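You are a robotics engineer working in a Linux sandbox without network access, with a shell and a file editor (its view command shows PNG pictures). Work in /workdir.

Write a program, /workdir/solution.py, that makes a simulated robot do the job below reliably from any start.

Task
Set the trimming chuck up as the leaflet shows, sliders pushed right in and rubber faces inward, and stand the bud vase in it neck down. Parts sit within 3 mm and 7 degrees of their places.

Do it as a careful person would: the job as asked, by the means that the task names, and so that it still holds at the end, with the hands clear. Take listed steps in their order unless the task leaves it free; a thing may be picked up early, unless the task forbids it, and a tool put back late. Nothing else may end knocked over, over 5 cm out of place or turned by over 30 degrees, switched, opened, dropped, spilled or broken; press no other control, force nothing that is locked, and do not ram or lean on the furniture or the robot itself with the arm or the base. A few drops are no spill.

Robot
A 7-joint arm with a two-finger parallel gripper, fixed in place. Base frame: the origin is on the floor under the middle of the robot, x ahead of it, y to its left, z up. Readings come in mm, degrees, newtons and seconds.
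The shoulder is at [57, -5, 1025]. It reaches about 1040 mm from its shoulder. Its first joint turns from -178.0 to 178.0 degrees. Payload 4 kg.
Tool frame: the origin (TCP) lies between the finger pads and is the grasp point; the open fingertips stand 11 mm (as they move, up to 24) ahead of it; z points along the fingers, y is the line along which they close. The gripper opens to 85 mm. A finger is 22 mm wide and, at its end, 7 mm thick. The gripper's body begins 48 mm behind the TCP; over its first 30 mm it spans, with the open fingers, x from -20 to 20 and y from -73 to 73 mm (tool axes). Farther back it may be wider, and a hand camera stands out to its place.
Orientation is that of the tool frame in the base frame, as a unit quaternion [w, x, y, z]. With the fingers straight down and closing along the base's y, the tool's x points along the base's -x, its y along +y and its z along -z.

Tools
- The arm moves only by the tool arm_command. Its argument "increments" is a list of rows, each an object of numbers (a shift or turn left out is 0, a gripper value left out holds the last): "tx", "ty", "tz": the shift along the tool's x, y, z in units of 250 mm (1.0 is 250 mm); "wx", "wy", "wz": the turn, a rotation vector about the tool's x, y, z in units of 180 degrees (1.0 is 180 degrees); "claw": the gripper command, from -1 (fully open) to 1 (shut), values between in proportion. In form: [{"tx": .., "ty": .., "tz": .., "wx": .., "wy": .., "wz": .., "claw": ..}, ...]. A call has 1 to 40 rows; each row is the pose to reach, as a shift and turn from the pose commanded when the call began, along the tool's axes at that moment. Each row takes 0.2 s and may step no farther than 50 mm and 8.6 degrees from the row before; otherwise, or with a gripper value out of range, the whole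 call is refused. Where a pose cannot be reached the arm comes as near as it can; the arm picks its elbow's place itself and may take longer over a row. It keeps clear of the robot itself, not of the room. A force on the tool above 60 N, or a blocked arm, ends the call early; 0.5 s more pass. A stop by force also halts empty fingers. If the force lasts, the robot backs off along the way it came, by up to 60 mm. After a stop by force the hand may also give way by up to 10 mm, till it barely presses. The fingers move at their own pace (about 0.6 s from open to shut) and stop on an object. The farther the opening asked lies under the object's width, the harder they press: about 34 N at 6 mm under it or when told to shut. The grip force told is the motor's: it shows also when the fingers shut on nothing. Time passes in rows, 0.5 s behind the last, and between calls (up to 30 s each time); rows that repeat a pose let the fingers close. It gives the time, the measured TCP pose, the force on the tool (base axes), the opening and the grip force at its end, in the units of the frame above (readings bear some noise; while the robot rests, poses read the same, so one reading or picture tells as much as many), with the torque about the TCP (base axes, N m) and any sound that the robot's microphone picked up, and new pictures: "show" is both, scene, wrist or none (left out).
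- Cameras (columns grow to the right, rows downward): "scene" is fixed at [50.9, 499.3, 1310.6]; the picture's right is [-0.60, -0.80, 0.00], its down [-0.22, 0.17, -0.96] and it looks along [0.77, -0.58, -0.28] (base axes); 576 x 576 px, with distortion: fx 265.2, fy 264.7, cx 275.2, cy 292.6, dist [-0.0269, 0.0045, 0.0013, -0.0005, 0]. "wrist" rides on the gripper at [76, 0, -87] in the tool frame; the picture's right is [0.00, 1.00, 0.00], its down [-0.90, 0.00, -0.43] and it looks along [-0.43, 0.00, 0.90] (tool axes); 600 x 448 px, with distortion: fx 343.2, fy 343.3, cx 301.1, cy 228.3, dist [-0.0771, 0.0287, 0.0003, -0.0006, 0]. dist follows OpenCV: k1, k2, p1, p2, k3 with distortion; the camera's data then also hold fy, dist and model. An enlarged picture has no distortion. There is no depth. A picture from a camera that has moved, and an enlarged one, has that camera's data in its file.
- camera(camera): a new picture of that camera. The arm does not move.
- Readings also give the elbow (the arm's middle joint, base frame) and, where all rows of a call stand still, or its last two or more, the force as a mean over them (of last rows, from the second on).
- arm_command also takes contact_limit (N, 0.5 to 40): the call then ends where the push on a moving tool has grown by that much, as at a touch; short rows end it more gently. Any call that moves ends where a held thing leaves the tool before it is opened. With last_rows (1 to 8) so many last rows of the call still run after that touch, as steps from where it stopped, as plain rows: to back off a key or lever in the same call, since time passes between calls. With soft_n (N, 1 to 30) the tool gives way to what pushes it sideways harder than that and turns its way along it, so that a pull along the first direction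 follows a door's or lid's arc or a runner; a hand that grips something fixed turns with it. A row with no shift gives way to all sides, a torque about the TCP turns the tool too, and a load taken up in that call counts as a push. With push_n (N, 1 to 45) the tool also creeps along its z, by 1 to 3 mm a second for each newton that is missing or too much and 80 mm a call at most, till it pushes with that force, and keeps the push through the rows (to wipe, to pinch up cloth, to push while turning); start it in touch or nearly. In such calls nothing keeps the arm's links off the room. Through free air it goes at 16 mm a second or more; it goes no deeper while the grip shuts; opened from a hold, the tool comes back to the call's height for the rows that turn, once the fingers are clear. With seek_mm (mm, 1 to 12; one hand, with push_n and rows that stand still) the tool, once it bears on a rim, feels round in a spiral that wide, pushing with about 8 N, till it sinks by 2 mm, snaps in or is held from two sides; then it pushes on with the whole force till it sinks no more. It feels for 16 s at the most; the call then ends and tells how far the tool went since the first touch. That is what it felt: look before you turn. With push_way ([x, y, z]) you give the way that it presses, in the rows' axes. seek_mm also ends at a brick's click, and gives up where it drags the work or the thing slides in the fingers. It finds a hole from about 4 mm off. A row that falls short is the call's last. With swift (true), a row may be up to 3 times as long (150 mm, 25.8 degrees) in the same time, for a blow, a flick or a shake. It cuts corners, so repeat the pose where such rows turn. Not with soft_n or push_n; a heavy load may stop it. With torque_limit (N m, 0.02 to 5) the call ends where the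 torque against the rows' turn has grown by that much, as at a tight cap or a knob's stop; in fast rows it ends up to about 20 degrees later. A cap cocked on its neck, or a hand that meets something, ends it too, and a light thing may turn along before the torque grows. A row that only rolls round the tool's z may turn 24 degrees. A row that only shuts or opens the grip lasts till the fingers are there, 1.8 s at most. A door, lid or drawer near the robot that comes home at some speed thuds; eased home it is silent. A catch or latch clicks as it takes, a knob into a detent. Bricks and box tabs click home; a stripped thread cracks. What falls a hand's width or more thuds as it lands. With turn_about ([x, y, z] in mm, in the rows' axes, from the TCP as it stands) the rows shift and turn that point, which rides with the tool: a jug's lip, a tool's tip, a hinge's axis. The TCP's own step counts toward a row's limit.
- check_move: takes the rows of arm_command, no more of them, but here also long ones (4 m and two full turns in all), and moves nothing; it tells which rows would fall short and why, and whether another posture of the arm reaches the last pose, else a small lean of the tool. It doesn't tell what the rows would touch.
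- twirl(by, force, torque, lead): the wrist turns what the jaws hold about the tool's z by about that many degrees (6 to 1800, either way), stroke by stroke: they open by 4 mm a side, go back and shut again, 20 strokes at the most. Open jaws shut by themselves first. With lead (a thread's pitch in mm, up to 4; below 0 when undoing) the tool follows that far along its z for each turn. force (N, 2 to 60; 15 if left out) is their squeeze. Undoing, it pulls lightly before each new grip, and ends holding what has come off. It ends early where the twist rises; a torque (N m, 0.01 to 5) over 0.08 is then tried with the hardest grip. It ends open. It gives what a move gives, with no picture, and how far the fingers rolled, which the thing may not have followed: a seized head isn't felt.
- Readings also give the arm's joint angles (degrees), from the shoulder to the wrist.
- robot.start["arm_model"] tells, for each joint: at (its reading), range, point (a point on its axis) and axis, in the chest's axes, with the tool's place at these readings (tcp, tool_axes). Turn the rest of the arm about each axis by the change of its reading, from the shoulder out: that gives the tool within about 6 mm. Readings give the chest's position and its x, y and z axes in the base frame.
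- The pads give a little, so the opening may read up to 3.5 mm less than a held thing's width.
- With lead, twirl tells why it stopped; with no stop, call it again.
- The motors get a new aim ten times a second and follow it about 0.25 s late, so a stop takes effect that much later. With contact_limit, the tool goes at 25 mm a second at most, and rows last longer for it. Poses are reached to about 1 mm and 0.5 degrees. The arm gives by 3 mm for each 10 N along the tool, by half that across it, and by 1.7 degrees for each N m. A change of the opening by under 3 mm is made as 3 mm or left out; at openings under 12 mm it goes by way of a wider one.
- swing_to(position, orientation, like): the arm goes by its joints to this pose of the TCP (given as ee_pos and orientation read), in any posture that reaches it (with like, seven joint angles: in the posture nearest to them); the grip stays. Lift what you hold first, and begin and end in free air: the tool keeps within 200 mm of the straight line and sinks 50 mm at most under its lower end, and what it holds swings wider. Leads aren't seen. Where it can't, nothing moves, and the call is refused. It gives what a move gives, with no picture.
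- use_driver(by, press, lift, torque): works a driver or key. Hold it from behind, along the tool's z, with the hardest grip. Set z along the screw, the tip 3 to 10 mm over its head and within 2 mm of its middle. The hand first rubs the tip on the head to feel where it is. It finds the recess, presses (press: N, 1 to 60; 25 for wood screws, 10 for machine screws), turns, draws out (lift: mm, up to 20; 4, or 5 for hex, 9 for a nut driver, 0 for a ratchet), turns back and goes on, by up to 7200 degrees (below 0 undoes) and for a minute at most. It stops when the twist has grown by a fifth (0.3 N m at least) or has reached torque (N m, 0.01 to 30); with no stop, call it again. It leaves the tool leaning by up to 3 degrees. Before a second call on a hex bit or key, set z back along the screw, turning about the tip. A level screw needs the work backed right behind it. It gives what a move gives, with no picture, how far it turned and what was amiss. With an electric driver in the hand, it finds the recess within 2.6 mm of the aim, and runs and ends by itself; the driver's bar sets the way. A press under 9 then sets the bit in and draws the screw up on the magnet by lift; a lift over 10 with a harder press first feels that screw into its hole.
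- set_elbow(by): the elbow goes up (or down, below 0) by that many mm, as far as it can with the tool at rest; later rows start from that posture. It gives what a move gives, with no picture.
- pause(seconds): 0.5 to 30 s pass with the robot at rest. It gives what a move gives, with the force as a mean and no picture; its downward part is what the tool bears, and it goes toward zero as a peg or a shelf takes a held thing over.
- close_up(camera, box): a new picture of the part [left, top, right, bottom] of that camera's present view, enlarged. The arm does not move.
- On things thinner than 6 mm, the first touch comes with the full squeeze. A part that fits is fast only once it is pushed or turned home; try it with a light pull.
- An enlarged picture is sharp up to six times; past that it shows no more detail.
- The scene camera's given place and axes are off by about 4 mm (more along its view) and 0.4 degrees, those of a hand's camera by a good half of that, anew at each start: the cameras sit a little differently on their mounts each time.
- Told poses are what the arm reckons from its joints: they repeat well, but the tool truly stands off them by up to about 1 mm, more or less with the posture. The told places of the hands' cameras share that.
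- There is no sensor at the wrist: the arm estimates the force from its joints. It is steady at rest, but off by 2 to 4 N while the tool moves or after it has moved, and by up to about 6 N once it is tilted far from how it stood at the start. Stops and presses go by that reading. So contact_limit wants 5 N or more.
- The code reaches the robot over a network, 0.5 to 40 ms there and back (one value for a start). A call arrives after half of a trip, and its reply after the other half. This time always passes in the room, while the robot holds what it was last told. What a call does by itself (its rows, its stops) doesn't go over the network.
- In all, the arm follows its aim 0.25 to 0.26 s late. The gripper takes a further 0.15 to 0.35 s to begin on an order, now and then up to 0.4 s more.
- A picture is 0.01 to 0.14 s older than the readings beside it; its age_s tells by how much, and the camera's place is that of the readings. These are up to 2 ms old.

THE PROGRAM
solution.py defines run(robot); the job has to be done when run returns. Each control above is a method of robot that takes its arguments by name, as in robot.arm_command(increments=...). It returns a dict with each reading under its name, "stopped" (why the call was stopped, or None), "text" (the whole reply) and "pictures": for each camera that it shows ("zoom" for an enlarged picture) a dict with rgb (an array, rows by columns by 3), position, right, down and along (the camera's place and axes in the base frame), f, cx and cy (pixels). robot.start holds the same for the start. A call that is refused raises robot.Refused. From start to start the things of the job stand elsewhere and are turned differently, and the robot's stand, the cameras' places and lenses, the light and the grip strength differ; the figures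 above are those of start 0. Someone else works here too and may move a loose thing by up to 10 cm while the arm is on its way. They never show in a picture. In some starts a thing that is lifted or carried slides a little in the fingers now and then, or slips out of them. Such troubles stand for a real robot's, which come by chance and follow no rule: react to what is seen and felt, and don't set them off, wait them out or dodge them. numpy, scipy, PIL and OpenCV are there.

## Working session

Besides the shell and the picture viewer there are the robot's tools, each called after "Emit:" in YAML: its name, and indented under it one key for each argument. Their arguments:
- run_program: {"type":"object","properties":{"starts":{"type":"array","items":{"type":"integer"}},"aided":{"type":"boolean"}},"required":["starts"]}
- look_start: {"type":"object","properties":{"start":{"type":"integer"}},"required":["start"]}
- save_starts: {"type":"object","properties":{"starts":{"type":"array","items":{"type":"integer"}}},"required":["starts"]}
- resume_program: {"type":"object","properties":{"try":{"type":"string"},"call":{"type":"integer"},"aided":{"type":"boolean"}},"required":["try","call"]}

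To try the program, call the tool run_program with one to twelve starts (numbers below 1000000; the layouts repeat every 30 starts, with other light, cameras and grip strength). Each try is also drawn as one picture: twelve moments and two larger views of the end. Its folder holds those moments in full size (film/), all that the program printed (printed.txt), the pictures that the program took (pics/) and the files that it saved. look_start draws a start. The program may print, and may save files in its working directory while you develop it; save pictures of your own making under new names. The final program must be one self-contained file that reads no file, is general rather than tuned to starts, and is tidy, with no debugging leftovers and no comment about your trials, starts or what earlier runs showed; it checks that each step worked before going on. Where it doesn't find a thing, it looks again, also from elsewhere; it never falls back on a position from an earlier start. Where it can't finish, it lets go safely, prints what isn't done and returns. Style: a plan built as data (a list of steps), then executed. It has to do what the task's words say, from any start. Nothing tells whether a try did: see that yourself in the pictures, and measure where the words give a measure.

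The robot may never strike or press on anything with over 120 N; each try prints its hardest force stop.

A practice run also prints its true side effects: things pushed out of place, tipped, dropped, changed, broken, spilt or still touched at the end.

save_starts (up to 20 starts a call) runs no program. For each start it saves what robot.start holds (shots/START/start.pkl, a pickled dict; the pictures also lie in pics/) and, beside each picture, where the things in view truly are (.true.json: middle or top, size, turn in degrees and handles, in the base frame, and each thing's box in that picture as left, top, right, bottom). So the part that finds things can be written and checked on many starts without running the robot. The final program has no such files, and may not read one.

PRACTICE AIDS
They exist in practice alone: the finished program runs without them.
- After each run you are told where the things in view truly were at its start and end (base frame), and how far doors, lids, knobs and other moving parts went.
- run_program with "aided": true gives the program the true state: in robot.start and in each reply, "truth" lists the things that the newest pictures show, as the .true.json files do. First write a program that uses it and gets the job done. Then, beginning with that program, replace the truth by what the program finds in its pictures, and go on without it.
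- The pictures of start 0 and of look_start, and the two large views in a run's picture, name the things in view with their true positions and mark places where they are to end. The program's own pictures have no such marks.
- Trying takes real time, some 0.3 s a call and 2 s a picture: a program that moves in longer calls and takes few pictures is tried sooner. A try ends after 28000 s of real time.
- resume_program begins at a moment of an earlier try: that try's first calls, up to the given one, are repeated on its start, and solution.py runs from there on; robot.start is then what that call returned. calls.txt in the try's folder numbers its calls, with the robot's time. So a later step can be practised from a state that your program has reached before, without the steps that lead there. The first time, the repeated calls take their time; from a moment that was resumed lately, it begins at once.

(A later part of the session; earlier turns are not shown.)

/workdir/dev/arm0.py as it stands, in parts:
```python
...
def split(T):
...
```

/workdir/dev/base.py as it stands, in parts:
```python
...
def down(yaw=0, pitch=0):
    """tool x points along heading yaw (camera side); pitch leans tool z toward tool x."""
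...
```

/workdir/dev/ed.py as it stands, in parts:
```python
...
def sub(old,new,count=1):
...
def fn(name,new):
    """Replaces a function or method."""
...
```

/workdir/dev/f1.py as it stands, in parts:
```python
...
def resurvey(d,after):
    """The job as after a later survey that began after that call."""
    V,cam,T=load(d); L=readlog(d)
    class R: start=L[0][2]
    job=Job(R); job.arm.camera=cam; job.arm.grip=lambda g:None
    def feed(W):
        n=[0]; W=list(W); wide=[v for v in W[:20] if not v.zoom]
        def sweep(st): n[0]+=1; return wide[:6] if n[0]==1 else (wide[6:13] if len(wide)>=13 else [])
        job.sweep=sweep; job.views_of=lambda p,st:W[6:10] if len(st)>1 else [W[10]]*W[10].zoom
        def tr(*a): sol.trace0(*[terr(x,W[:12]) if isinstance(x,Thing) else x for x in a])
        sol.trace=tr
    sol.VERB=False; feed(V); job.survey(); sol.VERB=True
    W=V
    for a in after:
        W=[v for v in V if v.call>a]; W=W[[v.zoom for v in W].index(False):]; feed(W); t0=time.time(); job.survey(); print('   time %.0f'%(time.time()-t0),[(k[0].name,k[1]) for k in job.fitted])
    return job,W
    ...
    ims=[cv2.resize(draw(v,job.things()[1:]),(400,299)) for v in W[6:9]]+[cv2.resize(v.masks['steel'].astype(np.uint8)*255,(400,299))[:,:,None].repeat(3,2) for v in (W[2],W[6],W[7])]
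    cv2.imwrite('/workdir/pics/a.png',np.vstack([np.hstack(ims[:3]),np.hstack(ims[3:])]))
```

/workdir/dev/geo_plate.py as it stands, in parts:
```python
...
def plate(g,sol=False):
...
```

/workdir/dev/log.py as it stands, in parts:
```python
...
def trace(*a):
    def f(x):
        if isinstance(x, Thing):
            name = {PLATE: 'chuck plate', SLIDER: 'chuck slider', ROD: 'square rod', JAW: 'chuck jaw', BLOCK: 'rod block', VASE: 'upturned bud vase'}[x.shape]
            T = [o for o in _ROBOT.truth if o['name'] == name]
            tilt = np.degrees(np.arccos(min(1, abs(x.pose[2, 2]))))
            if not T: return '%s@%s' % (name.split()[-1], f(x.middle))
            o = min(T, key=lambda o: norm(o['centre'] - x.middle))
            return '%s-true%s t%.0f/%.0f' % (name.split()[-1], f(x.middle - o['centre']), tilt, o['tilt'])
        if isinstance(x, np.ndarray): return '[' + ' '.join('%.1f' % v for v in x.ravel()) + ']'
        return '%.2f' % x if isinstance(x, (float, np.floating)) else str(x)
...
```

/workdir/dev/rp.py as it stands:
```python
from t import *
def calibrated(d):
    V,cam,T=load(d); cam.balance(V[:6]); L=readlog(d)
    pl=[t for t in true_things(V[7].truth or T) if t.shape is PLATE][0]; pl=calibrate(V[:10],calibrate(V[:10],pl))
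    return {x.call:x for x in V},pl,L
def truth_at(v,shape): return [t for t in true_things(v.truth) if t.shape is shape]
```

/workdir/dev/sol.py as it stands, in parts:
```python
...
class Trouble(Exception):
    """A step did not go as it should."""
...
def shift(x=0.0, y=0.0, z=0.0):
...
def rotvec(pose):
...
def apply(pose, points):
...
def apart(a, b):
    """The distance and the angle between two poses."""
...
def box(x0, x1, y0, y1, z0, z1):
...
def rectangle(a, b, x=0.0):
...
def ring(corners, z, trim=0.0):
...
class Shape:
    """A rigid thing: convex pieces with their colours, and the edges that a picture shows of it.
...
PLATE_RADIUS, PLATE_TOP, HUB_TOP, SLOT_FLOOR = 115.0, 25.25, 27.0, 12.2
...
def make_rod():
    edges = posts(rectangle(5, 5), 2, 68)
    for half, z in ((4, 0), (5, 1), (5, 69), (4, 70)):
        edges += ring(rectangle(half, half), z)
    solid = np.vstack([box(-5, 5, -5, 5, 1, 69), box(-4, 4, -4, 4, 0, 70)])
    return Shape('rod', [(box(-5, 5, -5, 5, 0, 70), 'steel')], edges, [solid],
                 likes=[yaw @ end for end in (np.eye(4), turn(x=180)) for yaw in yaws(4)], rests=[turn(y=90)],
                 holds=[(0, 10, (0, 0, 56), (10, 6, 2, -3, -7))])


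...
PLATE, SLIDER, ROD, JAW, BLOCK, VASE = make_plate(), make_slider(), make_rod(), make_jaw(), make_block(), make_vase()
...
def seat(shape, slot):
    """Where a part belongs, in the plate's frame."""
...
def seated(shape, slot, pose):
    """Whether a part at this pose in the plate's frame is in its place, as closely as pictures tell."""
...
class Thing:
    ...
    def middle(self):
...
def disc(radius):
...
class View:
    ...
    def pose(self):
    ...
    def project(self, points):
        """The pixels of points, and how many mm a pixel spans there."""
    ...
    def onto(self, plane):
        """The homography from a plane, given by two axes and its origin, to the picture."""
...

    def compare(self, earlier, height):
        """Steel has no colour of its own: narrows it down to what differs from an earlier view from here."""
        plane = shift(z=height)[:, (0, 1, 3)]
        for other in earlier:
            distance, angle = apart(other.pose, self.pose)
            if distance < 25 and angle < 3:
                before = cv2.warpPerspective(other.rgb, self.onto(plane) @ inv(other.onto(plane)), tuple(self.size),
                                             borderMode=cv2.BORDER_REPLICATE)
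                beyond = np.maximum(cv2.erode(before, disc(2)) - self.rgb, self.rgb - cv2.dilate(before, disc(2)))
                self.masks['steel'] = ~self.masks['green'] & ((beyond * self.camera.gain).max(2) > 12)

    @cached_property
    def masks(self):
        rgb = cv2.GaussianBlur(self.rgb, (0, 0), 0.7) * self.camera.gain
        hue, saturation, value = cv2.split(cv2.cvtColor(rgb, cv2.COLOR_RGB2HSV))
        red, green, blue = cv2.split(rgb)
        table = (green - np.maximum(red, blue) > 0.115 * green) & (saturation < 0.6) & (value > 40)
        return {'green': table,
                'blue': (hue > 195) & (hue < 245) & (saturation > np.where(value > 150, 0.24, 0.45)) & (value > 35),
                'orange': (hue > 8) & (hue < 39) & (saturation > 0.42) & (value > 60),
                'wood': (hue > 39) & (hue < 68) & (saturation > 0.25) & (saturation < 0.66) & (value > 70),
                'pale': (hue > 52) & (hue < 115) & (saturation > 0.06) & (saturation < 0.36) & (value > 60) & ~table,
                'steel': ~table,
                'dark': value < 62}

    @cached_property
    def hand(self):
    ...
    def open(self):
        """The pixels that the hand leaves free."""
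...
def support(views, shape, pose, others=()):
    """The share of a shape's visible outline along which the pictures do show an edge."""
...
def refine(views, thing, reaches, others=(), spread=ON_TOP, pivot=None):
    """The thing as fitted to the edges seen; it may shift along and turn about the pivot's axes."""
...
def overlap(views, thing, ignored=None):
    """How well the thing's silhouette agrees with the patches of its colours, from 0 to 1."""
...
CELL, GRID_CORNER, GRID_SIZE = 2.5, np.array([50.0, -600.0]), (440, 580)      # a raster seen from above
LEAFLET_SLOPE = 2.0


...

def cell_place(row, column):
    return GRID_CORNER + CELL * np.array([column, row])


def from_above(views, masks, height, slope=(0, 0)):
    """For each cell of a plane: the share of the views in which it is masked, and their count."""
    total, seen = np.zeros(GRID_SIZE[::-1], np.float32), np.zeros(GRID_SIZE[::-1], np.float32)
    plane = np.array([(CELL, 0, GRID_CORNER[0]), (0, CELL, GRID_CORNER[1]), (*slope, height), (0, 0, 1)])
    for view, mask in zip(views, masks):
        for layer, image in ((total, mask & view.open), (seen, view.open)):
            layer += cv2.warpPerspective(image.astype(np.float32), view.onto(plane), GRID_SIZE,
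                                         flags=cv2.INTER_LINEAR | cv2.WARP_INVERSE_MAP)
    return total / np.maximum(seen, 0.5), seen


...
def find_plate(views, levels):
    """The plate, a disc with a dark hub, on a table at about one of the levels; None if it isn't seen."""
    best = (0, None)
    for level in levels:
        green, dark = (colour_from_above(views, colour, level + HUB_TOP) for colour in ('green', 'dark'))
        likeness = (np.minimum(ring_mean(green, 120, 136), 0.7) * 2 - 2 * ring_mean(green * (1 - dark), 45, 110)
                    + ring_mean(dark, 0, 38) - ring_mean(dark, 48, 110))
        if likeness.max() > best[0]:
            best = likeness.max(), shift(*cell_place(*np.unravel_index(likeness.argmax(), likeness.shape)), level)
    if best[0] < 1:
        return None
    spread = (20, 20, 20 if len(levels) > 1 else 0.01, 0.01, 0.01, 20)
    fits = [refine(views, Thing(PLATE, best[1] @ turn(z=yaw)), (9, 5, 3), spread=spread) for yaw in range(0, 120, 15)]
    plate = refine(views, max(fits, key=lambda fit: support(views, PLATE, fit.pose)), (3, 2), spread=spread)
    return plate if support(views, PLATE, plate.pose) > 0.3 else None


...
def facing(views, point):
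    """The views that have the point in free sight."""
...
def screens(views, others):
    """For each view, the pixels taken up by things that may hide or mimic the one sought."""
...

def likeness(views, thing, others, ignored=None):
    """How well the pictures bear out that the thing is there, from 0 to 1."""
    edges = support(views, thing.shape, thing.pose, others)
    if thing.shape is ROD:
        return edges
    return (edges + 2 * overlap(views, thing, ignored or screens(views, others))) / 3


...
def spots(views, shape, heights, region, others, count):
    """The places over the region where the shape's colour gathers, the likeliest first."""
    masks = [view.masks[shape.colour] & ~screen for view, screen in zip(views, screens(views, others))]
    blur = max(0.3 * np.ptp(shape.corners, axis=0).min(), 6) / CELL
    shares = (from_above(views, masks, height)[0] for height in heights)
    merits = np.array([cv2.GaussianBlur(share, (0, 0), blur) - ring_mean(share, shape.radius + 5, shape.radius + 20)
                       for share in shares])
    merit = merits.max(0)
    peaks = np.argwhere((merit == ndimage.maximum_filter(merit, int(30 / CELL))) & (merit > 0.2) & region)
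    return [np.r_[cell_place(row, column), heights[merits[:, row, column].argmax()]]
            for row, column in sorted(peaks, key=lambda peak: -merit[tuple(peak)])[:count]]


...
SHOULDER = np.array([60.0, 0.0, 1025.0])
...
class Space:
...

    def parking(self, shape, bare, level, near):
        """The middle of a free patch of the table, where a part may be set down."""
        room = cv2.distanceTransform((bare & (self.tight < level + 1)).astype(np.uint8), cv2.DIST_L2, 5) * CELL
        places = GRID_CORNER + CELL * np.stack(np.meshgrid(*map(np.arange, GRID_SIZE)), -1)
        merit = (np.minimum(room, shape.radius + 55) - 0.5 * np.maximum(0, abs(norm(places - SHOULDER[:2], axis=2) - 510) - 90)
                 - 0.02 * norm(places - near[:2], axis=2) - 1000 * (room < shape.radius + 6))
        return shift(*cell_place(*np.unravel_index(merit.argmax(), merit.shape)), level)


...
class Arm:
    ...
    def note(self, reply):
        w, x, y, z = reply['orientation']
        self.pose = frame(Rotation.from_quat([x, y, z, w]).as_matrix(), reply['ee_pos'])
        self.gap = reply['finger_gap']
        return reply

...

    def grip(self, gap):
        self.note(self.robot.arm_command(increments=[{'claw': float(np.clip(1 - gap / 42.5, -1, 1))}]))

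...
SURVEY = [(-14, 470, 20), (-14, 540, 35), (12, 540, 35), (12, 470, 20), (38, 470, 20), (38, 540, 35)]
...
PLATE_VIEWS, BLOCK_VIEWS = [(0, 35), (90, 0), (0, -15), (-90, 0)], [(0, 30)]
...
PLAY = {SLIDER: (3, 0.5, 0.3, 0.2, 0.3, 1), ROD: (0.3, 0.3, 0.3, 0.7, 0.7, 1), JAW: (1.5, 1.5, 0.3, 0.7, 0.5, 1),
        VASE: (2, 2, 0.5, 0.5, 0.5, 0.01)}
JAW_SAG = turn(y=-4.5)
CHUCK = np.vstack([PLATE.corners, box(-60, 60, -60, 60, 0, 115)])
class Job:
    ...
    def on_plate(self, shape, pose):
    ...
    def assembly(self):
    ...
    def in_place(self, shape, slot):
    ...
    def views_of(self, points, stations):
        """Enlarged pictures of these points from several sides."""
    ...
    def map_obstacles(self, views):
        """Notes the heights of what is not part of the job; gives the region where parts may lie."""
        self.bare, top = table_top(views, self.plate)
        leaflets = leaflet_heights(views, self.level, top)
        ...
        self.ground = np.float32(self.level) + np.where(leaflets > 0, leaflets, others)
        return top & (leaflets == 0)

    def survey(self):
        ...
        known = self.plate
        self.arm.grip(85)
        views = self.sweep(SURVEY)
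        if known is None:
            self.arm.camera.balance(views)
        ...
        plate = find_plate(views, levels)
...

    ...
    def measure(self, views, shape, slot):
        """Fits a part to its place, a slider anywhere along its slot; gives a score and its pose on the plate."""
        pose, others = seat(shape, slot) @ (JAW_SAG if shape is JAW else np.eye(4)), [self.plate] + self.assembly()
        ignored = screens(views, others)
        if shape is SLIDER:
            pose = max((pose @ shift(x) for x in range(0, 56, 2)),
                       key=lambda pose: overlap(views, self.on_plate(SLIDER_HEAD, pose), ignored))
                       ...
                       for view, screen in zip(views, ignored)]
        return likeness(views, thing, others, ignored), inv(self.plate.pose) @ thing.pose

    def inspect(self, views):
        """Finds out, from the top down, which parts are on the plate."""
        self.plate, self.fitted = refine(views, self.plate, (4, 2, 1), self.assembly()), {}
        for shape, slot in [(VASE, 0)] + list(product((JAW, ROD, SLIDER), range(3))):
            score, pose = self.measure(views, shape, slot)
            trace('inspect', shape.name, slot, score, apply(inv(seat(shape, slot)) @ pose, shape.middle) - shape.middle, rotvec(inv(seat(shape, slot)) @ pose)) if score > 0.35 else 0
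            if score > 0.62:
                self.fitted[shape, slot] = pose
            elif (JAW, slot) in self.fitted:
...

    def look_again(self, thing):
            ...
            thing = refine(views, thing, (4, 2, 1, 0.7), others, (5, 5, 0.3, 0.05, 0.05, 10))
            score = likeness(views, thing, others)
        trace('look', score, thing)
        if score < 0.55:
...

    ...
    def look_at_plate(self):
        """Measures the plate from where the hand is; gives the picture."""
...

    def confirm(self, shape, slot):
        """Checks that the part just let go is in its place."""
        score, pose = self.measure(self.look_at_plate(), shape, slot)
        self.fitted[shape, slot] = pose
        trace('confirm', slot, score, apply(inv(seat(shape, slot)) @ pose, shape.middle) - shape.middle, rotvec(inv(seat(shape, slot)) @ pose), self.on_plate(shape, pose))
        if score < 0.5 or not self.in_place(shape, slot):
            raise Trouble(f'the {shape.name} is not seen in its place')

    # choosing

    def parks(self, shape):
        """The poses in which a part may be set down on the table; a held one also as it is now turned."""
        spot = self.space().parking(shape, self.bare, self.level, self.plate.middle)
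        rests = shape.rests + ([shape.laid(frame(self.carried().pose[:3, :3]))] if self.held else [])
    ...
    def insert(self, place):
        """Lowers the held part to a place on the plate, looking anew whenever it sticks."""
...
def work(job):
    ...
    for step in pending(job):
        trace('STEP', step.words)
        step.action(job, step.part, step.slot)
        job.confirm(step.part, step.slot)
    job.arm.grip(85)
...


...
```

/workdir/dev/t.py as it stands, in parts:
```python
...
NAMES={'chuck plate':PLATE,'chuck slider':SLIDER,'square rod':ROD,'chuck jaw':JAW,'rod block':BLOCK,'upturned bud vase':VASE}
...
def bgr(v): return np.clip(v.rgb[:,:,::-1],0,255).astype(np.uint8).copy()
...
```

```bash
cd /workdir; nproc; cat > dev/r1.py <<'E'
from rp import *
from multiprocessing import Pool
TOP=Shape('rod',[(box(-5,5,-5,5,0,70),'steel')],ring(rectangle(5,5),69)+ring(rectangle(4,4),70),[np.vstack([box(-5,5,-5,5,1,69),box(-4,4,-4,4,0,70)])],spacing=1.0)
HOLE=Shape('slider',SLIDER.pieces,ring(rectangle(6.9,6.9),36)+ring(rectangle(5.3,5.3),34.5),spacing=1.0); HOLE.solids=SLIDER.solids
def go(d):
    V,pl,L=calibrated(d); calls=sorted(V); out=[]; first=[V[c] for c in calls[:10]]
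    groups=[calls[i:i+4] for i in range(6,len(calls)-3) if all(V[c].zoom for c in calls[i:i+4]) and not V[calls[i-1]].zoom]
    for g in groups[1:]:
        W=[V[c] for c in g]; T=[o for v in W for o in v.truth]
        p=refine(W,pl,(4,2,1))
        for v in W: v.compare(first,pl.pose[2,3]+PLATE_TOP)
        for k in range(3):
            has=lambda s:any(NAMES.get(o['name']) is s and norm(o['centre']-apply(p.pose@seat(s,k),s.middle))<6 for o in T)
            if has(JAW) or not has(SLIDER): continue
            sl=Thing(SLIDER,p.pose@seat(SLIDER,k)); sl=refine(W,sl,(2.5,1.5,1),[p],PLAY[SLIDER],sl.pose)
            r=Thing(ROD,p.pose@seat(ROD,k)); r1=refine(W,r,(2.5,1.5,1),[p],PLAY[ROD],r.pose); r2=refine(W,r,(2.5,1.5,1),[p,sl],PLAY[ROD],r.pose)
            t=refine(W,Thing(TOP,r.pose),(3,1.5,1),[p,sl],(0.3,0.3,0.3,1.5,1.5,1),r.pose)
            out.append((has(ROD),support(W,ROD,r1.pose,[p]),support(W,ROD,r2.pose,[p,sl]),support(W,TOP,t.pose,[p,sl]),support(W,HOLE,sl.pose,[p])))
    return out
if __name__=='__main__':
    R=np.array(sum(Pool(4).map(go,glob.glob('/workdir/runs/020_*')+['/workdir/runs/'+a for a in('018_start29','018_start7','019_start24','019_start27','018_start28','019_start18')]),[]))
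    for h in (0,1):
        print(h,(R[:,0]==h).sum()); print(np.percentile(R[R[:,0]==h,1:],[0,5,50,95,100],axis=0))
E
time python3 dev/r1.py
```

```text
2
0 76
[[0.   0.   0.   0.  ]
 [0.3  0.29 0.14 0.54]
 [0.36 0.34 0.24 0.79]
 [0.43 0.42 0.37 0.91]
 [0.77 0.77 0.77 1.  ]]
1 40
[[0.57 0.55 0.42 0.32]
 [0.59 0.65 0.76 0.39]
 [0.73 0.8  0.84 0.56]
 [0.83 0.89 0.91 0.62]
 [0.87 0.94 0.92 0.63]]
real	0m43.493s
user	1m22.314s
sys	0m3.404s
```

```bash
cd /workdir; grep -h "practice drop" runs/020_start{0,16,19,22,25}/trace.txt; cat > dev/r2.py <<'E'
from rp import *
def after(V,c):
    calls=[k for k in sorted(V) if k>c]; i=[V[k].zoom for k in calls].index(False); return [V[k] for k in calls[i:i+10]]
if __name__=='__main__':
  rows=[]
  for run,c in (('020_start19',282),('020_start25',int(sys.argv[1])),('020_start22',int(sys.argv[2])),('020_start16',int(sys.argv[3]))):
    V,pl,L=calibrated('/workdir/runs/'+run); first=[V[k] for k in sorted(V)[:10]]; W=after(V,c)
    for v in W: v.compare(first,pl.pose[2,3]+PLATE_TOP)
    T=[o for v in W for o in v.truth if o['name']=='square rod']; T=list({tuple(o['centre']):o for o in T}.values()); print(run,[(o['centre'],o['tilt']) for o in T])
    o=min(T,key=lambda o:o['centre'][2]); p=np.array(o['centre']); ims=[]
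    for v in facing(W[:6],p)[:3]:
        u=tuple(map(float,v.project(p[None])[0][0])); a=bgr(v); m=(v.masks['steel']*255).astype(np.uint8)[:,:,None].repeat(3,2)
        ims+=[cv2.resize(cv2.getRectSubPix(x,(120,110),u),None,fx=2,fy=2,interpolation=cv2.INTER_CUBIC) for x in (a,m)]
    while len(ims)<6: ims.append(ims[0]*0)
    rows.append(np.hstack(ims))
  cv2.imwrite('/workdir/pics/a.png',np.vstack(rows))
E
python3 dev/r2.py $(for s in 25 22 16; do grep "practice drop" runs/020_start$s/trace.txt | tail -1 | awk '{print $1}'; done)
```

```text
179 TROUBLE practice drop of a rod
230 TROUBLE practice drop of a rod
186 TROUBLE practice drop of a rod
237 TROUBLE practice drop of a rod
231 TROUBLE practice drop of a rod
282 TROUBLE practice drop of a rod
179 TROUBLE practice drop of a rod
230 TROUBLE practice drop of a rod
179 TROUBLE practice drop of a rod
230 TROUBLE practice drop of a rod
020_start19 [([589.0, -45.0, 803.0], 0), ([559.0, 10.0, 802.0], 0), ([474.0, -219.0, 745.0], 90)]
020_start25 [([484.0, 66.0, 801.0], 0), ([576.0, 153.0, 803.0], 0), ([517.0, -54.0, 758.0], 67)]
020_start22 [([623.0, 203.0, 803.0], 0), ([527.0, 114.0, 801.0], 0), ([525.0, -35.0, 745.0], 90)]
020_start16 [([747.0, 253.0, 803.0], 0), ([644.0, 178.0, 801.0], 0), ([641.0, 59.0, 745.0], 90)]
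```

View /workdir/pics/a.png

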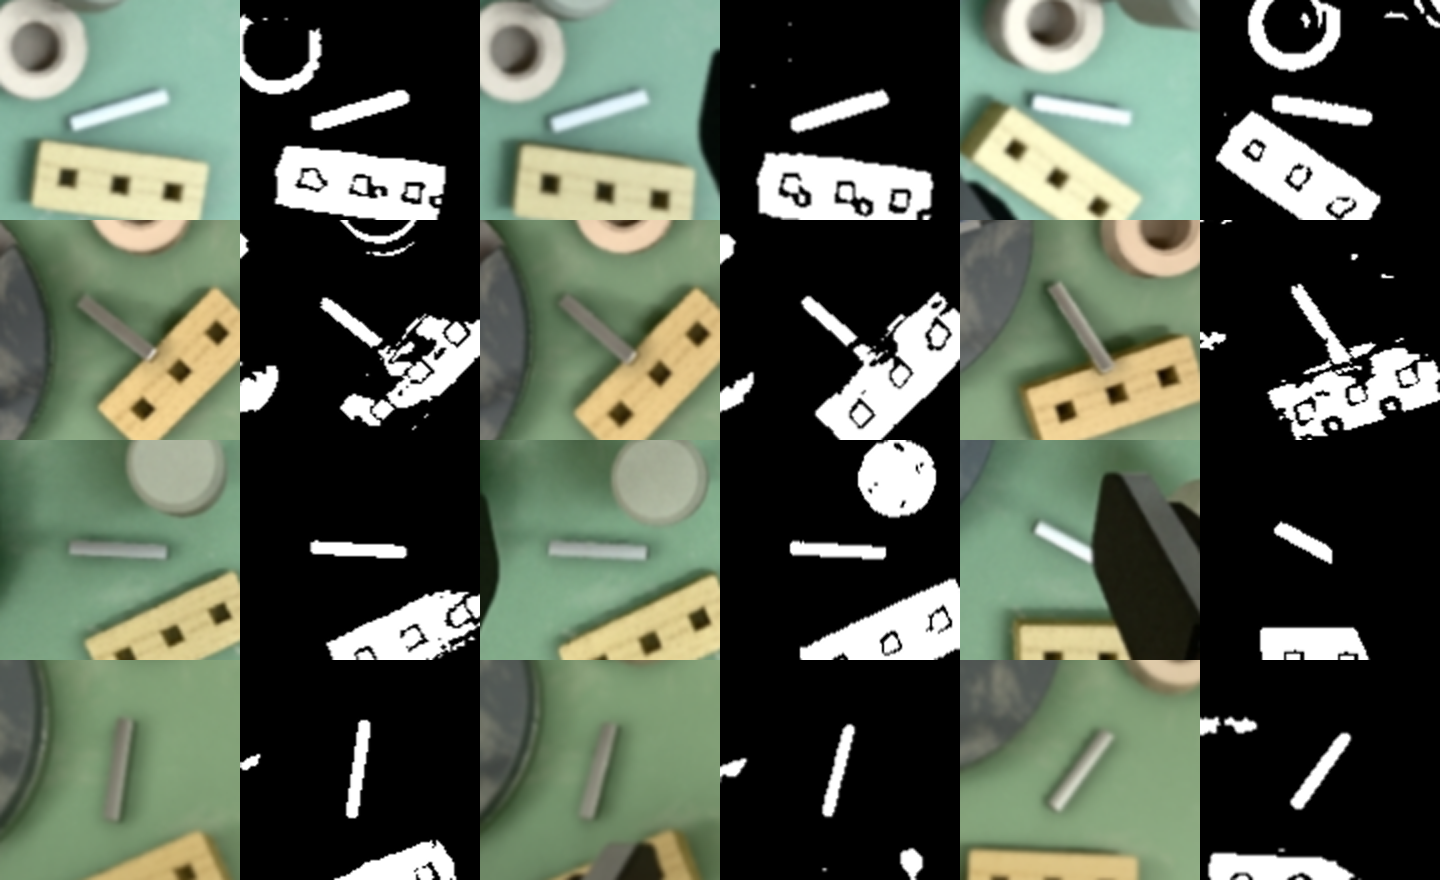

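```bash
cd /workdir; python3 - <<'E'
import sys; sys.path.insert(0,'dev')
from ed import *
fn('compare','''
    def compare(self, earlier, height):
        """Steel has no colour of its own: narrows it down to what differs from an earlier view from here."""
        plane = shift(z=height)[:, (0, 1, 3)]
        for other in earlier:
            distance, angle = apart(other.pose, self.pose)
            if distance < 25 and angle < 3:
                before = cv2.warpPerspective(other.rgb, self.onto(plane) @ inv(other.onto(plane)), tuple(self.size),
                                             borderMode=cv2.BORDER_REPLICATE)
                before *= np.median(((self.rgb + 1) / (before + 1))[self.open], axis=0)
                beyond = np.maximum(cv2.erode(before, disc(2)) - self.rgb, self.rgb - cv2.dilate(before, disc(2)))
                self.masks['steel'] &= ((beyond - 0.08 * before) * self.camera.gain).max(2) > 6
                return
''')
fn('masks','''
    def masks(self):
        rgb = cv2.GaussianBlur(self.rgb, (0, 0), 0.7) * self.camera.gain
        hue, saturation, value = cv2.split(cv2.cvtColor(rgb, cv2.COLOR_RGB2HSV))
        red, green, blue = cv2.split(rgb)
        table = (green - np.maximum(red, blue) > 0.115 * green) & (saturation < 0.6) & (value > 40)
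        masks = {'green': table,
                 'blue': (hue > 195) & (hue < 245) & (saturation > np.where(value > 150, 0.24, 0.45)) & (value > 35),
                 'orange': (hue > 8) & (hue < 39) & (saturation > 0.42) & (value > 60),
                 'wood': (hue > 39) & (hue < 68) & (saturation > 0.25) & (saturation < 0.66) & (value > 70),
                 'pale': (hue > 52) & (hue < 115) & (saturation > 0.06) & (saturation < 0.36) & (value > 60) & ~table,
                 'dark': value < 62}
        return {**masks, 'steel': ~(table | masks['blue'] | masks['orange'] | masks['wood'])}
''')
fn('likeness','''
def likeness(views, thing, others, ignored=None):
    """How well the pictures bear out that the thing is there, from 0 to 1."""
    edges, patches = support(views, thing.shape, thing.pose, others), overlap(views, thing, ignored or screens(views, others))
    return (edges + patches) / 2 if thing.shape is ROD else (edges + 2 * patches) / 3
''')
sub("""        pose, others = seat(shape, slot) @ (JAW_SAG if shape is JAW else np.eye(4)), [self.plate] + self.assembly()
        ignored = screens(views, others)
""","""        pose, others = seat(shape, slot) @ (JAW_SAG if shape is JAW else np.eye(4)), [self.plate] + self.assembly()
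        others += [self.on_plate(SLIDER, seat(SLIDER, slot))] * (shape is ROD)
        ignored = screens(views, others)
""")
sub("""        return likeness(views, thing, others, ignored), inv(self.plate.pose) @ thing.pose""",
"""        score = support(views, ROD, thing.pose, others) if shape is ROD else likeness(views, thing, others, ignored)
        return score, inv(self.plate.pose) @ thing.pose""")
sub("""            score = likeness(views, thing, others)
""","""            score = support(views, ROD, thing.pose, others) if shape is ROD else likeness(views, thing, others)
""")
sub("""        self.plate, self.fitted = refine(views, self.plate, (4, 2, 1), self.assembly()), {}
""","""        self.plate, expected, self.fitted = refine(views, self.plate, (4, 2, 1), self.assembly()), self.fitted, {}
""")
sub("            if score > 0.62:\n","            if score > (0.48 if (shape, slot) in expected else 0.62):\n")
fn('confirm','''
    def confirm(self, shape, slot):
        """Checks that the part just let go is in its place: from here, and if in doubt from all sides."""
        self.fitted.pop((shape, slot), None)
        score, pose = self.measure(self.look_at_plate(), shape, slot)
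        trace('confirm', slot, score, apply(inv(seat(shape, slot)) @ pose, shape.middle) - shape.middle, rotvec(inv(seat(shape, slot)) @ pose), self.on_plate(shape, pose))
        if score > 0.62 and seated(shape, slot, pose):
            self.fitted[shape, slot] = pose
        else:
            self.inspect(self.views_of(apply(self.plate.pose, CHUCK), PLATE_VIEWS))
        if not self.in_place(shape, slot):
            raise Trouble(f'the {shape.name} is not seen in its place')
''')
sub("(10, 6, 2, -3, -7)","(10, 6, 2, -3.5, -7.5)")
sub("""        return top & (leaflets == 0)""","""        return top & (leaflets == 0) & (norm(CELL_PLACES - self.plate.middle[:2], axis=2) < 480)""")
sub("""LEAFLET_SLOPE = 2.0
""","""CELL_PLACES = GRID_CORNER + CELL * np.stack(np.meshgrid(*map(np.arange, GRID_SIZE)), -1)
LEAFLET_SLOPE = 2.0
""")
fn('cell_place','')
sub("shift(*cell_place(*np.unravel_index(likeness.argmax(), likeness.shape)), level)","shift(*peak_place(likeness), level)")
sub("np.r_[cell_place(row, column), heights","np.r_[CELL_PLACES[row, column], heights")
sub("""def from_above(""","""def peak_place(merit):
    return CELL_PLACES[np.unravel_index(merit.argmax(), merit.shape)]


def from_above(""")
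fn('parking','''
    def parking(self, shape, bare, level, near):
        """The middle of a free patch of the table, where a part may be set down."""
        room = cv2.distanceTransform((bare & (self.tight < level + 1)).astype(np.uint8), cv2.DIST_L2, 5) * CELL
        awkward = np.maximum(0, abs(norm(CELL_PLACES - SHOULDER[:2], axis=2) - 510) - 90)
        return shift(*peak_place(np.minimum(room, shape.radius + 55) - 0.5 * awkward - 1000 * (room < shape.radius + 6)
                                 - 0.02 * norm(CELL_PLACES - near[:2], axis=2)), level)
''')
sub("""        self.gap = reply['finger_gap']
""","""        self.gap, self.joints = reply['finger_gap'], reply['joint angles']
""")
sub("""    def grip(self, gap):""","""    def keep_elbow_up(self):
        if abs(self.joints[2]) > 25:
            self.note(self.robot.set_elbow(by=200))

    def grip(self, gap):""")
sub("""        self.arm.grip(85)
        views = self.sweep(SURVEY)""","""        self.arm.grip(85)
        self.arm.keep_elbow_up()
        views = self.sweep(SURVEY)""")
sub("""        trace('STEP', step.words)
""","""        trace('STEP', step.words)
        job.arm.keep_elbow_up()
""")
E
sed -i 's/job.arm.grip=lambda g:None/job.arm.grip=lambda g:None; job.arm.keep_elbow_up=lambda:None/' dev/f1.py
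cat > dev/f2.py <<'E'
from f1 import *
# every re-survey of a run
for run in sys.argv[1:]:
    d='/workdir/runs/'+run; calls=[int(l.split()[0]) for l in open(d+'/trace.txt') if 'TROUBLE' in l and 'practice' in l]
    print('==',run); job,W=resurvey(d,calls)
E
python3 dev/f2.py 020_start{0,16,19,22,25} | grep -v "inspect slider" | cut -c1-200
```

```text
== 020_start0
    inspect rod 0 0.41 [-0.5 0.1 -0.1] [-0.4 -1.3 -0.1]
    inspect rod 1 0.39 [-0.8 -0.4 -0.0] [0.8 -0.9 1.0]
    rods [2.5 9.5 9.4]
    fallen rod [667.5 77.5 763.2] 0.31 r154.3 t0/0 0.38 r152.4 t7/0
    fallen rod [750.0 125.0 763.2] 0.34 r227.0 t0/0 0.45 r227.0 t171/0
    fallen rod [760.0 30.0 755.2] 0.28 r165.0 t90/0 0.37 r162.5 t27/0
    fallen rod [757.5 180.0 763.2] 0.34 r258.6 t90/0 0.45 r275.7 t155/0
    rods [2.5 9.5 9.4]
    fallen rod [667.5 77.5 763.2] 0.31 r154.3 t0/0 0.38 r152.4 t7/0
    fallen rod [750.0 125.0 763.2] 0.34 r227.0 t0/0 0.45 r227.0 t171/0
    fallen rod [760.0 30.0 755.2] 0.28 r165.0 t90/0 0.37 r162.5 t27/0
    fallen rod [757.5 180.0 763.2] 0.34 r258.6 t90/0 0.45 r275.7 t155/0
    survey 741.17 p2.1 t0/0 b1.6 t0/0 s2.2 t0/0 s2.1 t0/0 s2.9 t0/0 r1.6 t0/0 r1.4 t0/0 j1.4 t0/0 j2.1 t0/0 j1.9 t0/0 v2.2 t0/0
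   time 13 [('slider', 0), ('slider', 1), ('slider', 2)]
    inspect rod 0 0.66 [0.1 -0.5 -0.3] [0.6 -0.2 2.0]
    inspect rod 1 0.35 [0.2 0.1 0.0] [0.0 1.0 1.3]
    rods [2.3 2.2 4.8]
    fallen rod [652.5 67.5 763.2] 0.66 r1.1 t0/0 0.48 r39.4 t98/0
    fallen rod [755.0 120.0 763.2] 0.37 r46.4 t90/0 0.41 r52.2 t91/0
    fallen rod [767.5 80.0 771.2] 0.40 r83.5 t90/0 0.50 r83.7 t58/0
    fallen rod [757.5 180.0 763.2] 0.35 r34.4 t90/0 0.43 r45.8 t21/0
    fallen rod [755.0 25.0 763.2] 0  0.32 r121.8 t19/0
    rods [4.8 2.2 2.3]
    fallen rod [1040.0 392.5 859.2] 0.39 r407.4 t0/0 0.58 r377.2 t79/0
    fallen rod [652.5 65.0 763.2] 0.66 r1.1 t0/0 0.44 r35.5 t97/0
    fallen rod [887.5 -215.0 867.2] 0  0.46 r294.7 t116/0
    fallen rod [850.0 392.5 867.2] 0.46 r277.5 t0/0 0.47 r261.9 t71/0
    fallen rod [1087.5 327.5 819.2] 0  0 
    survey 741.16 p2.1 t0/0 b1.7 t0/0 r1.4 t1/0 s1.6 t0/0 s2.1 t0/0 s2.7 t0/0 j1.4 t0/0 j1.5 t0/0 j1.4 t0/0 v1.6 t0/0 r1.1 t0/0
   time 12 [('rod', 0), ('slider', 0), ('slider', 1), ('slider', 2)]
== 020_start16
    inspect rod 0 0.35 [-0.7 -0.2 -0.0] [0.2 -0.6 1.0]
    rods [2.3 9.8 9.9]
    fallen rod [635.0 60.0 746.2] 0.72 r1.7 t90/90 0.68 r4.6 t91/90
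    fallen rod [757.5 282.5 754.2] 0.32 r229.1 t90/90 0.44 r249.9 t27/90
    fallen rod [750.0 225.0 762.2] 0.32 r207.6 t0/90 0.33 r201.8 t16/90
    fallen rod [667.5 180.0 762.2] 0.18 r134.3 t0/90 0.25 r113.3 t23/90
    survey 740.22 p1.6 t0/0 b2.1 t0/0 s1.9 t0/0 s1.8 t0/0 s1.4 t0/0 r2.1 t0/0 r2.0 t0/0 j1.7 t0/0 j1.0 t0/0 j1.0 t0/0 v1.4 t0/0 r1.7 t90/90
   time 7 [('slider', 0), ('slider', 1), ('slider', 2)]
    inspect rod 0 0.70 [-0.2 -0.1 0.2] [0.1 0.2 2.4]
    rods [2.3 4.1 2.5]
    fallen rod [645.0 172.5 762.2] 0.62 r1.4 t0/0 0.44 r46.8 t20/0
    fallen rod [640.0 57.5 746.2] 0.71 r1.6 t90/90 0.68 r2.9 t90/90
    fallen rod [762.5 282.5 754.2] 0.33 r35.3 t90/0 0.40 r62.4 t19/0
    fallen rod [750.0 225.0 762.2] 0.29 r32.5 t90/0 0.41 r49.7 t32/0
    fallen rod [757.5 175.0 778.2] 0.31 r88.1 t90/0 0.41 r90.3 t28/0
    survey 740.21 p1.5 t0/0 b1.4 t0/0 r1.5 t0/0 s1.8 t1/0 s1.7 t0/0 s1.4 t0/0 j1.5 t0/0 j0.8 t0/0 j0.4 t0/0 v1.0 t0/0 r1.6 t90/90 r1.4 t0/0
   time 8 [('rod', 0), ('slider', 0), ('slider', 1), ('slider', 2)]
== 020_start19
    inspect rod 0 0.36 [0.8 0.8 -0.1] [-0.9 0.5 0.6]
    rods [3.0 10.0 9.9]
    fallen rod [472.5 -212.5 745.9] 0.81 r1.2 t90/90 0.82 r4.3 t103/90
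    survey 739.92 p1.4 t0/0 b1.2 t0/0 s0.8 t0/0 s0.9 t0/0 s1.2 t0/0 r1.2 t0/0 r1.0 t0/0 j1.1 t0/0 j1.3 t0/0 j1.6 t0/0 v1.2 t0/0 r1.2 t90/90
   time 5 [('slider', 0), ('slider', 1), ('slider', 2)]
    inspect rod 0 0.76 [1.0 0.6 -0.2] [-0.4 0.7 -0.4]
    inspect rod 2 0.35 [0.1 0.2 0.1] [-0.2 1.1 -1.5]
    rods [2.9 2.8 3.4]
    fallen rod [567.5 27.5 769.9] 0.37 r35.7 t90/0 0.37 r33.6 t66/0
    fallen rod [475.0 -222.5 753.9] 0.86 r1.1 t90/90 0.90 r4.5 t84/90
    fallen rod [605.0 -17.5 769.9] 0.42 r41.8 t90/0 0.49 r42.7 t75/0
    fallen rod [562.5 5.0 753.9] 0.54 r0.9 t0/0 0.43 r43.0 t65/0
    fallen rod [597.5 80.0 753.9] 0.34 r64.1 t90/0 0.52 r88.3 t24/0
    rods [3.0 2.8 3.5]
    fallen rod [452.5 -447.5 865.9] 0.56 r267.9 t90/90 0.46 r253.3 t85/90
    fallen rod [475.0 -227.5 745.9] 0.75 r1.0 t90/90 0.78 r1.9 t84/90
    fallen rod [562.5 5.0 753.9] 0.51 r0.8 t0/0 0.34 r39.4 t88/0
    fallen rod [600.0 82.5 753.9] 0.31 r64.8 t90/0 0.45 r88.9 t27/0
    fallen rod [600.0 -10.0 801.9] 0.34 r26.2 t0/0 0.43 r40.2 t46/0
    survey 739.91 p1.3 t0/0 b0.5 t0/0 r1.5 t1/0 s0.9 t0/0 s0.9 t0/0 s1.1 t0/0 j0.9 t0/0 j1.3 t0/0 j1.5 t0/0 v0.3 t0/0 r1.0 t90/90
   time 14 [('rod', 0), ('slider', 0), ('slider', 1), ('slider', 2)]
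== 020_start22
    inspect rod 0 0.43 [1.0 -0.1 -0.3] [-0.2 1.1 2.7]
    rods [4.1 10.0 9.7]
    fallen rod [542.5 125.0 761.7] 0.32 r164.5 t90/90 0.39 r162.9 t148/90
    fallen rod [525.0 -32.5 745.7] 0.75 r0.8 t90/90 0.69 r1.6 t96/90
    fallen rod [625.0 175.0 761.7] 0.33 r244.2 t0/90 0.32 r240.6 t18/90
    fallen rod [635.0 72.5 761.7] 0.38 r161.3 t90/90 0.34 r162.9 t20/90
    survey 739.75 p1.2 t0/0 b0.4 t0/0 s1.2 t0/0 s1.1 t0/0 s1.1 t0/0 r0.4 t0/0 r0.9 t0/0 j1.6 t0/0 j1.0 t0/0 j1.6 t0/0 v0.8 t0/0 r0.8 t90/90
   time 8 [('slider', 0), ('slider', 1), ('slider', 2)]
    inspect rod 0 0.86 [0.2 -0.8 0.0] [0.5 0.0 -0.1]
    inspect rod 1 0.37 [-0.0 -0.1 0.0] [-0.3 0.2 1.4]
    rods [3.7 3.2 3.3]
    fallen rod [530.0 112.5 769.7] 0.68 r1.2 t0/0 0.48 r33.1 t118/0
    fallen rod [627.5 172.5 761.7] 0.35 r44.9 t90/0 0.35 r54.1 t42/0
    fallen rod [525.0 -32.5 745.7] 0.74 r0.6 t90/90 0.68 r2.1 t83/90
    fallen rod [637.5 135.0 777.7] 0.42 r66.2 t90/0 0.44 r77.2 t66/0
    fallen rod [637.5 235.0 753.7] 0.34 r35.2 t90/0 0.43 r57.3 t23/0
    survey 739.74 p1.1 t0/0 b0.3 t0/0 r1.0 t0/0 s0.9 t0/0 s1.0 t0/0 s0.9 t0/0 j1.6 t0/0 j1.7 t0/0 j0.9 t0/0 v0.6 t0/0 r0.6 t90/90 r1.2 t0/0
   time 9 [('rod', 0), ('slider', 0), ('slider', 1), ('slider', 2)]
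== 020_start25
    inspect rod 0 0.39 [0.9 -0.2 -0.3] [0.7 0.7 1.5]
    rods [3.5 9.2 9.7]
    fallen rod [492.5 80.0 761.6] 0.27 r144.2 t0/67 0.37 r135.2 t165/67
    fallen rod [577.5 125.0 761.6] 0.29 r199.6 t0/67 0.39 r184.9 t31/67
    fallen rod [512.5 -57.5 769.6] 0.45 r14.8 t90/67 0.64 r2.5 t120/67
    fallen rod [590.0 180.0 753.6] 0.37 r228.3 t90/67 0.45 r239.2 t20/67
    survey 739.57 p0.8 t0/0 b0.6 t0/0 s1.1 t0/0 s1.1 t0/0 s0.9 t0/0 r0.8 t0/0 r1.0 t0/0 j1.1 t0/0 j1.9 t0/0 j1.5 t0/0 v1.0 t0/0 r2.5 t120/67
   time 8 [('slider', 0), ('slider', 1), ('slider', 2)]
    inspect rod 0 0.73 [-0.2 -1.0 0.2] [0.4 0.0 -0.0]
    rods [3.8 3.4 4.4]
    fallen rod [487.5 70.0 769.6] 0.71 r1.2 t0/0 0.48 r35.0 t88/0
    fallen rod [582.5 120.0 761.6] 0.38 r44.7 t90/0 0.34 r55.7 t64/0
    fallen rod [592.5 75.0 769.6] 0.42 r73.8 t90/0 0.38 r89.3 t77/0
    fallen rod [595.0 95.0 769.6] 0.41 r76.5 t90/0 0.41 r86.1 t87/0
    fallen rod [522.5 -50.0 761.6] 0.47 r14.6 t90/67 0.60 r5.3 t121/67
    survey 739.57 p0.7 t0/0 b1.0 t0/0 r0.6 t0/0 s1.1 t0/0 s1.1 t0/0 s0.7 t0/0 j1.2 t0/0 j2.0 t0/0 j1.6 t0/0 v0.9 t0/0 r1.2 t0/0 r5.3 t121/67
   time 9 [('rod', 0), ('slider', 0), ('slider', 1), ('slider', 2)]
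```

```bash
cd /workdir; ls; ls dev dev/src runs; wc -l dev/src/*; cat dev/build.py; cat dev/drop.py
```

```text
dev
pics
runs
shots
solution.py
start0
truth.txt
dev:
arm0.py
b1.py
base.py
build.py
c1.py
calls.py
chk.py
colours.py
drop.py
ed.py
ev.py
f1.py
f2.py
geo_hole.py
geo_parts.py
geo_plate.py
h1.py
h2.sh
hand_view.py
log.py
mont.py
r1.py
r2.py
rp.py
s1.py
s2.py
show.py
sol.py
src
t.py
t1.py
t2.py
t3.py
t4.py
vf.py
vis.py

dev/src:
1_frames.py
2_shapes.py
3_vision.py
4_finders.py
5_reach.py
6_planner.py
7_arm.py
8_job.py

runs:
003_start7
004_start1
005_start1
006_start1
007_start28
007_start7
007_start8
008_start17
009_start17
012_start17
013_start30
013_start59
014_start31
014_start36
014_start37
014_start45
014_start46
014_start48
014_start49
014_start50
014_start53
014_start58
014_start60
014_start89
015_start0
016_start0
016_start1
016_start2
016_start3
017_start10
017_start11
017_start12
017_start13
017_start4
017_start5
017_start6
017_start7
017_start8
017_start9
018_start14
018_start15
018_start16
018_start28
018_start29
018_start7
019_start16
019_start17
019_start18
019_start19
019_start20
019_start21
019_start22
019_start23
019_start24
019_start25
019_start26
019_start27
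020_start0
020_start16
020_start19
020_start22
020_start25
   68 dev/src/1_frames.py
  227 dev/src/2_shapes.py
  241 dev/src/3_vision.py
  240 dev/src/4_finders.py
   61 dev/src/5_reach.py
  130 dev/src/6_planner.py
   77 dev/src/7_arm.py
  525 dev/src/8_job.py
 1569 total
import glob,sys,os
D=os.path.dirname(os.path.abspath(__file__))
def source(): return ''.join(open(f).read() for f in sorted(glob.glob(D+'/src/[1-9]_*.py'))).rstrip()+'\n'
if __name__=='__main__':
    s=source()
    if 'final' not in sys.argv:
        s+=open(D+'/log.py').read()
        if len(sys.argv)>1: s+='DROPS = %r\n'%{(a.split(':')[0],int(a.split(':')[1])):float(a.split(':')[2]) for a in sys.argv[1:]}+open(D+'/drop.py').read()
    else: s=''.join(l for l in s.splitlines(True) if not l.strip().startswith('trace('))
    open(D+'/../solution.py','w').write(s); print(len(s.split('\n')),'lines')

# ---- development: lets go of some parts in mid-carry, to practise the recovery
_travel = Job.travel
_seen = {}
def _dropping(self, goal):
    if self.held:
        name = self.held.shape.name; _seen[name] = _seen.get(name, 0) + 1
        share = DROPS.get((name, _seen[name]))
        if share is not None:
            load = apply(self.held.pose, np.vstack([self.held.shape.corners, self.held.shape.points[::4]]))
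            rows = self.space().route(self.arm.aim, goal, self.arm.gap, load)
            way = np.array([norm((r[:3, 3] - goal[:3, 3])[:2]) for r in rows])
            n = int(np.argmin(abs(way - (1 - share) * way[0]))) + 1
            self.arm.follow(rows[:n]); self.arm.grip(min(85, self.width + 8)); self.arm.grip(0)
            raise Trouble('practice drop of a ' + name)
    return _travel(self, goal)
Job.travel = _dropping
_push = Job.push_home
def _short(self, slot):
    if ('short', slot + 1) in DROPS and not _seen.get(('short', slot)):
        _seen['short', slot] = 1
        out = (self.plate.pose @ seat(SLIDER, slot))[:3, 0]
        self.arm.go(shift(z=1) @ self.arm.aim); return self.arm.feel(-out * DROPS['short', slot + 1], 8)
    return _push(self, slot)
Job.push_home = _short
```

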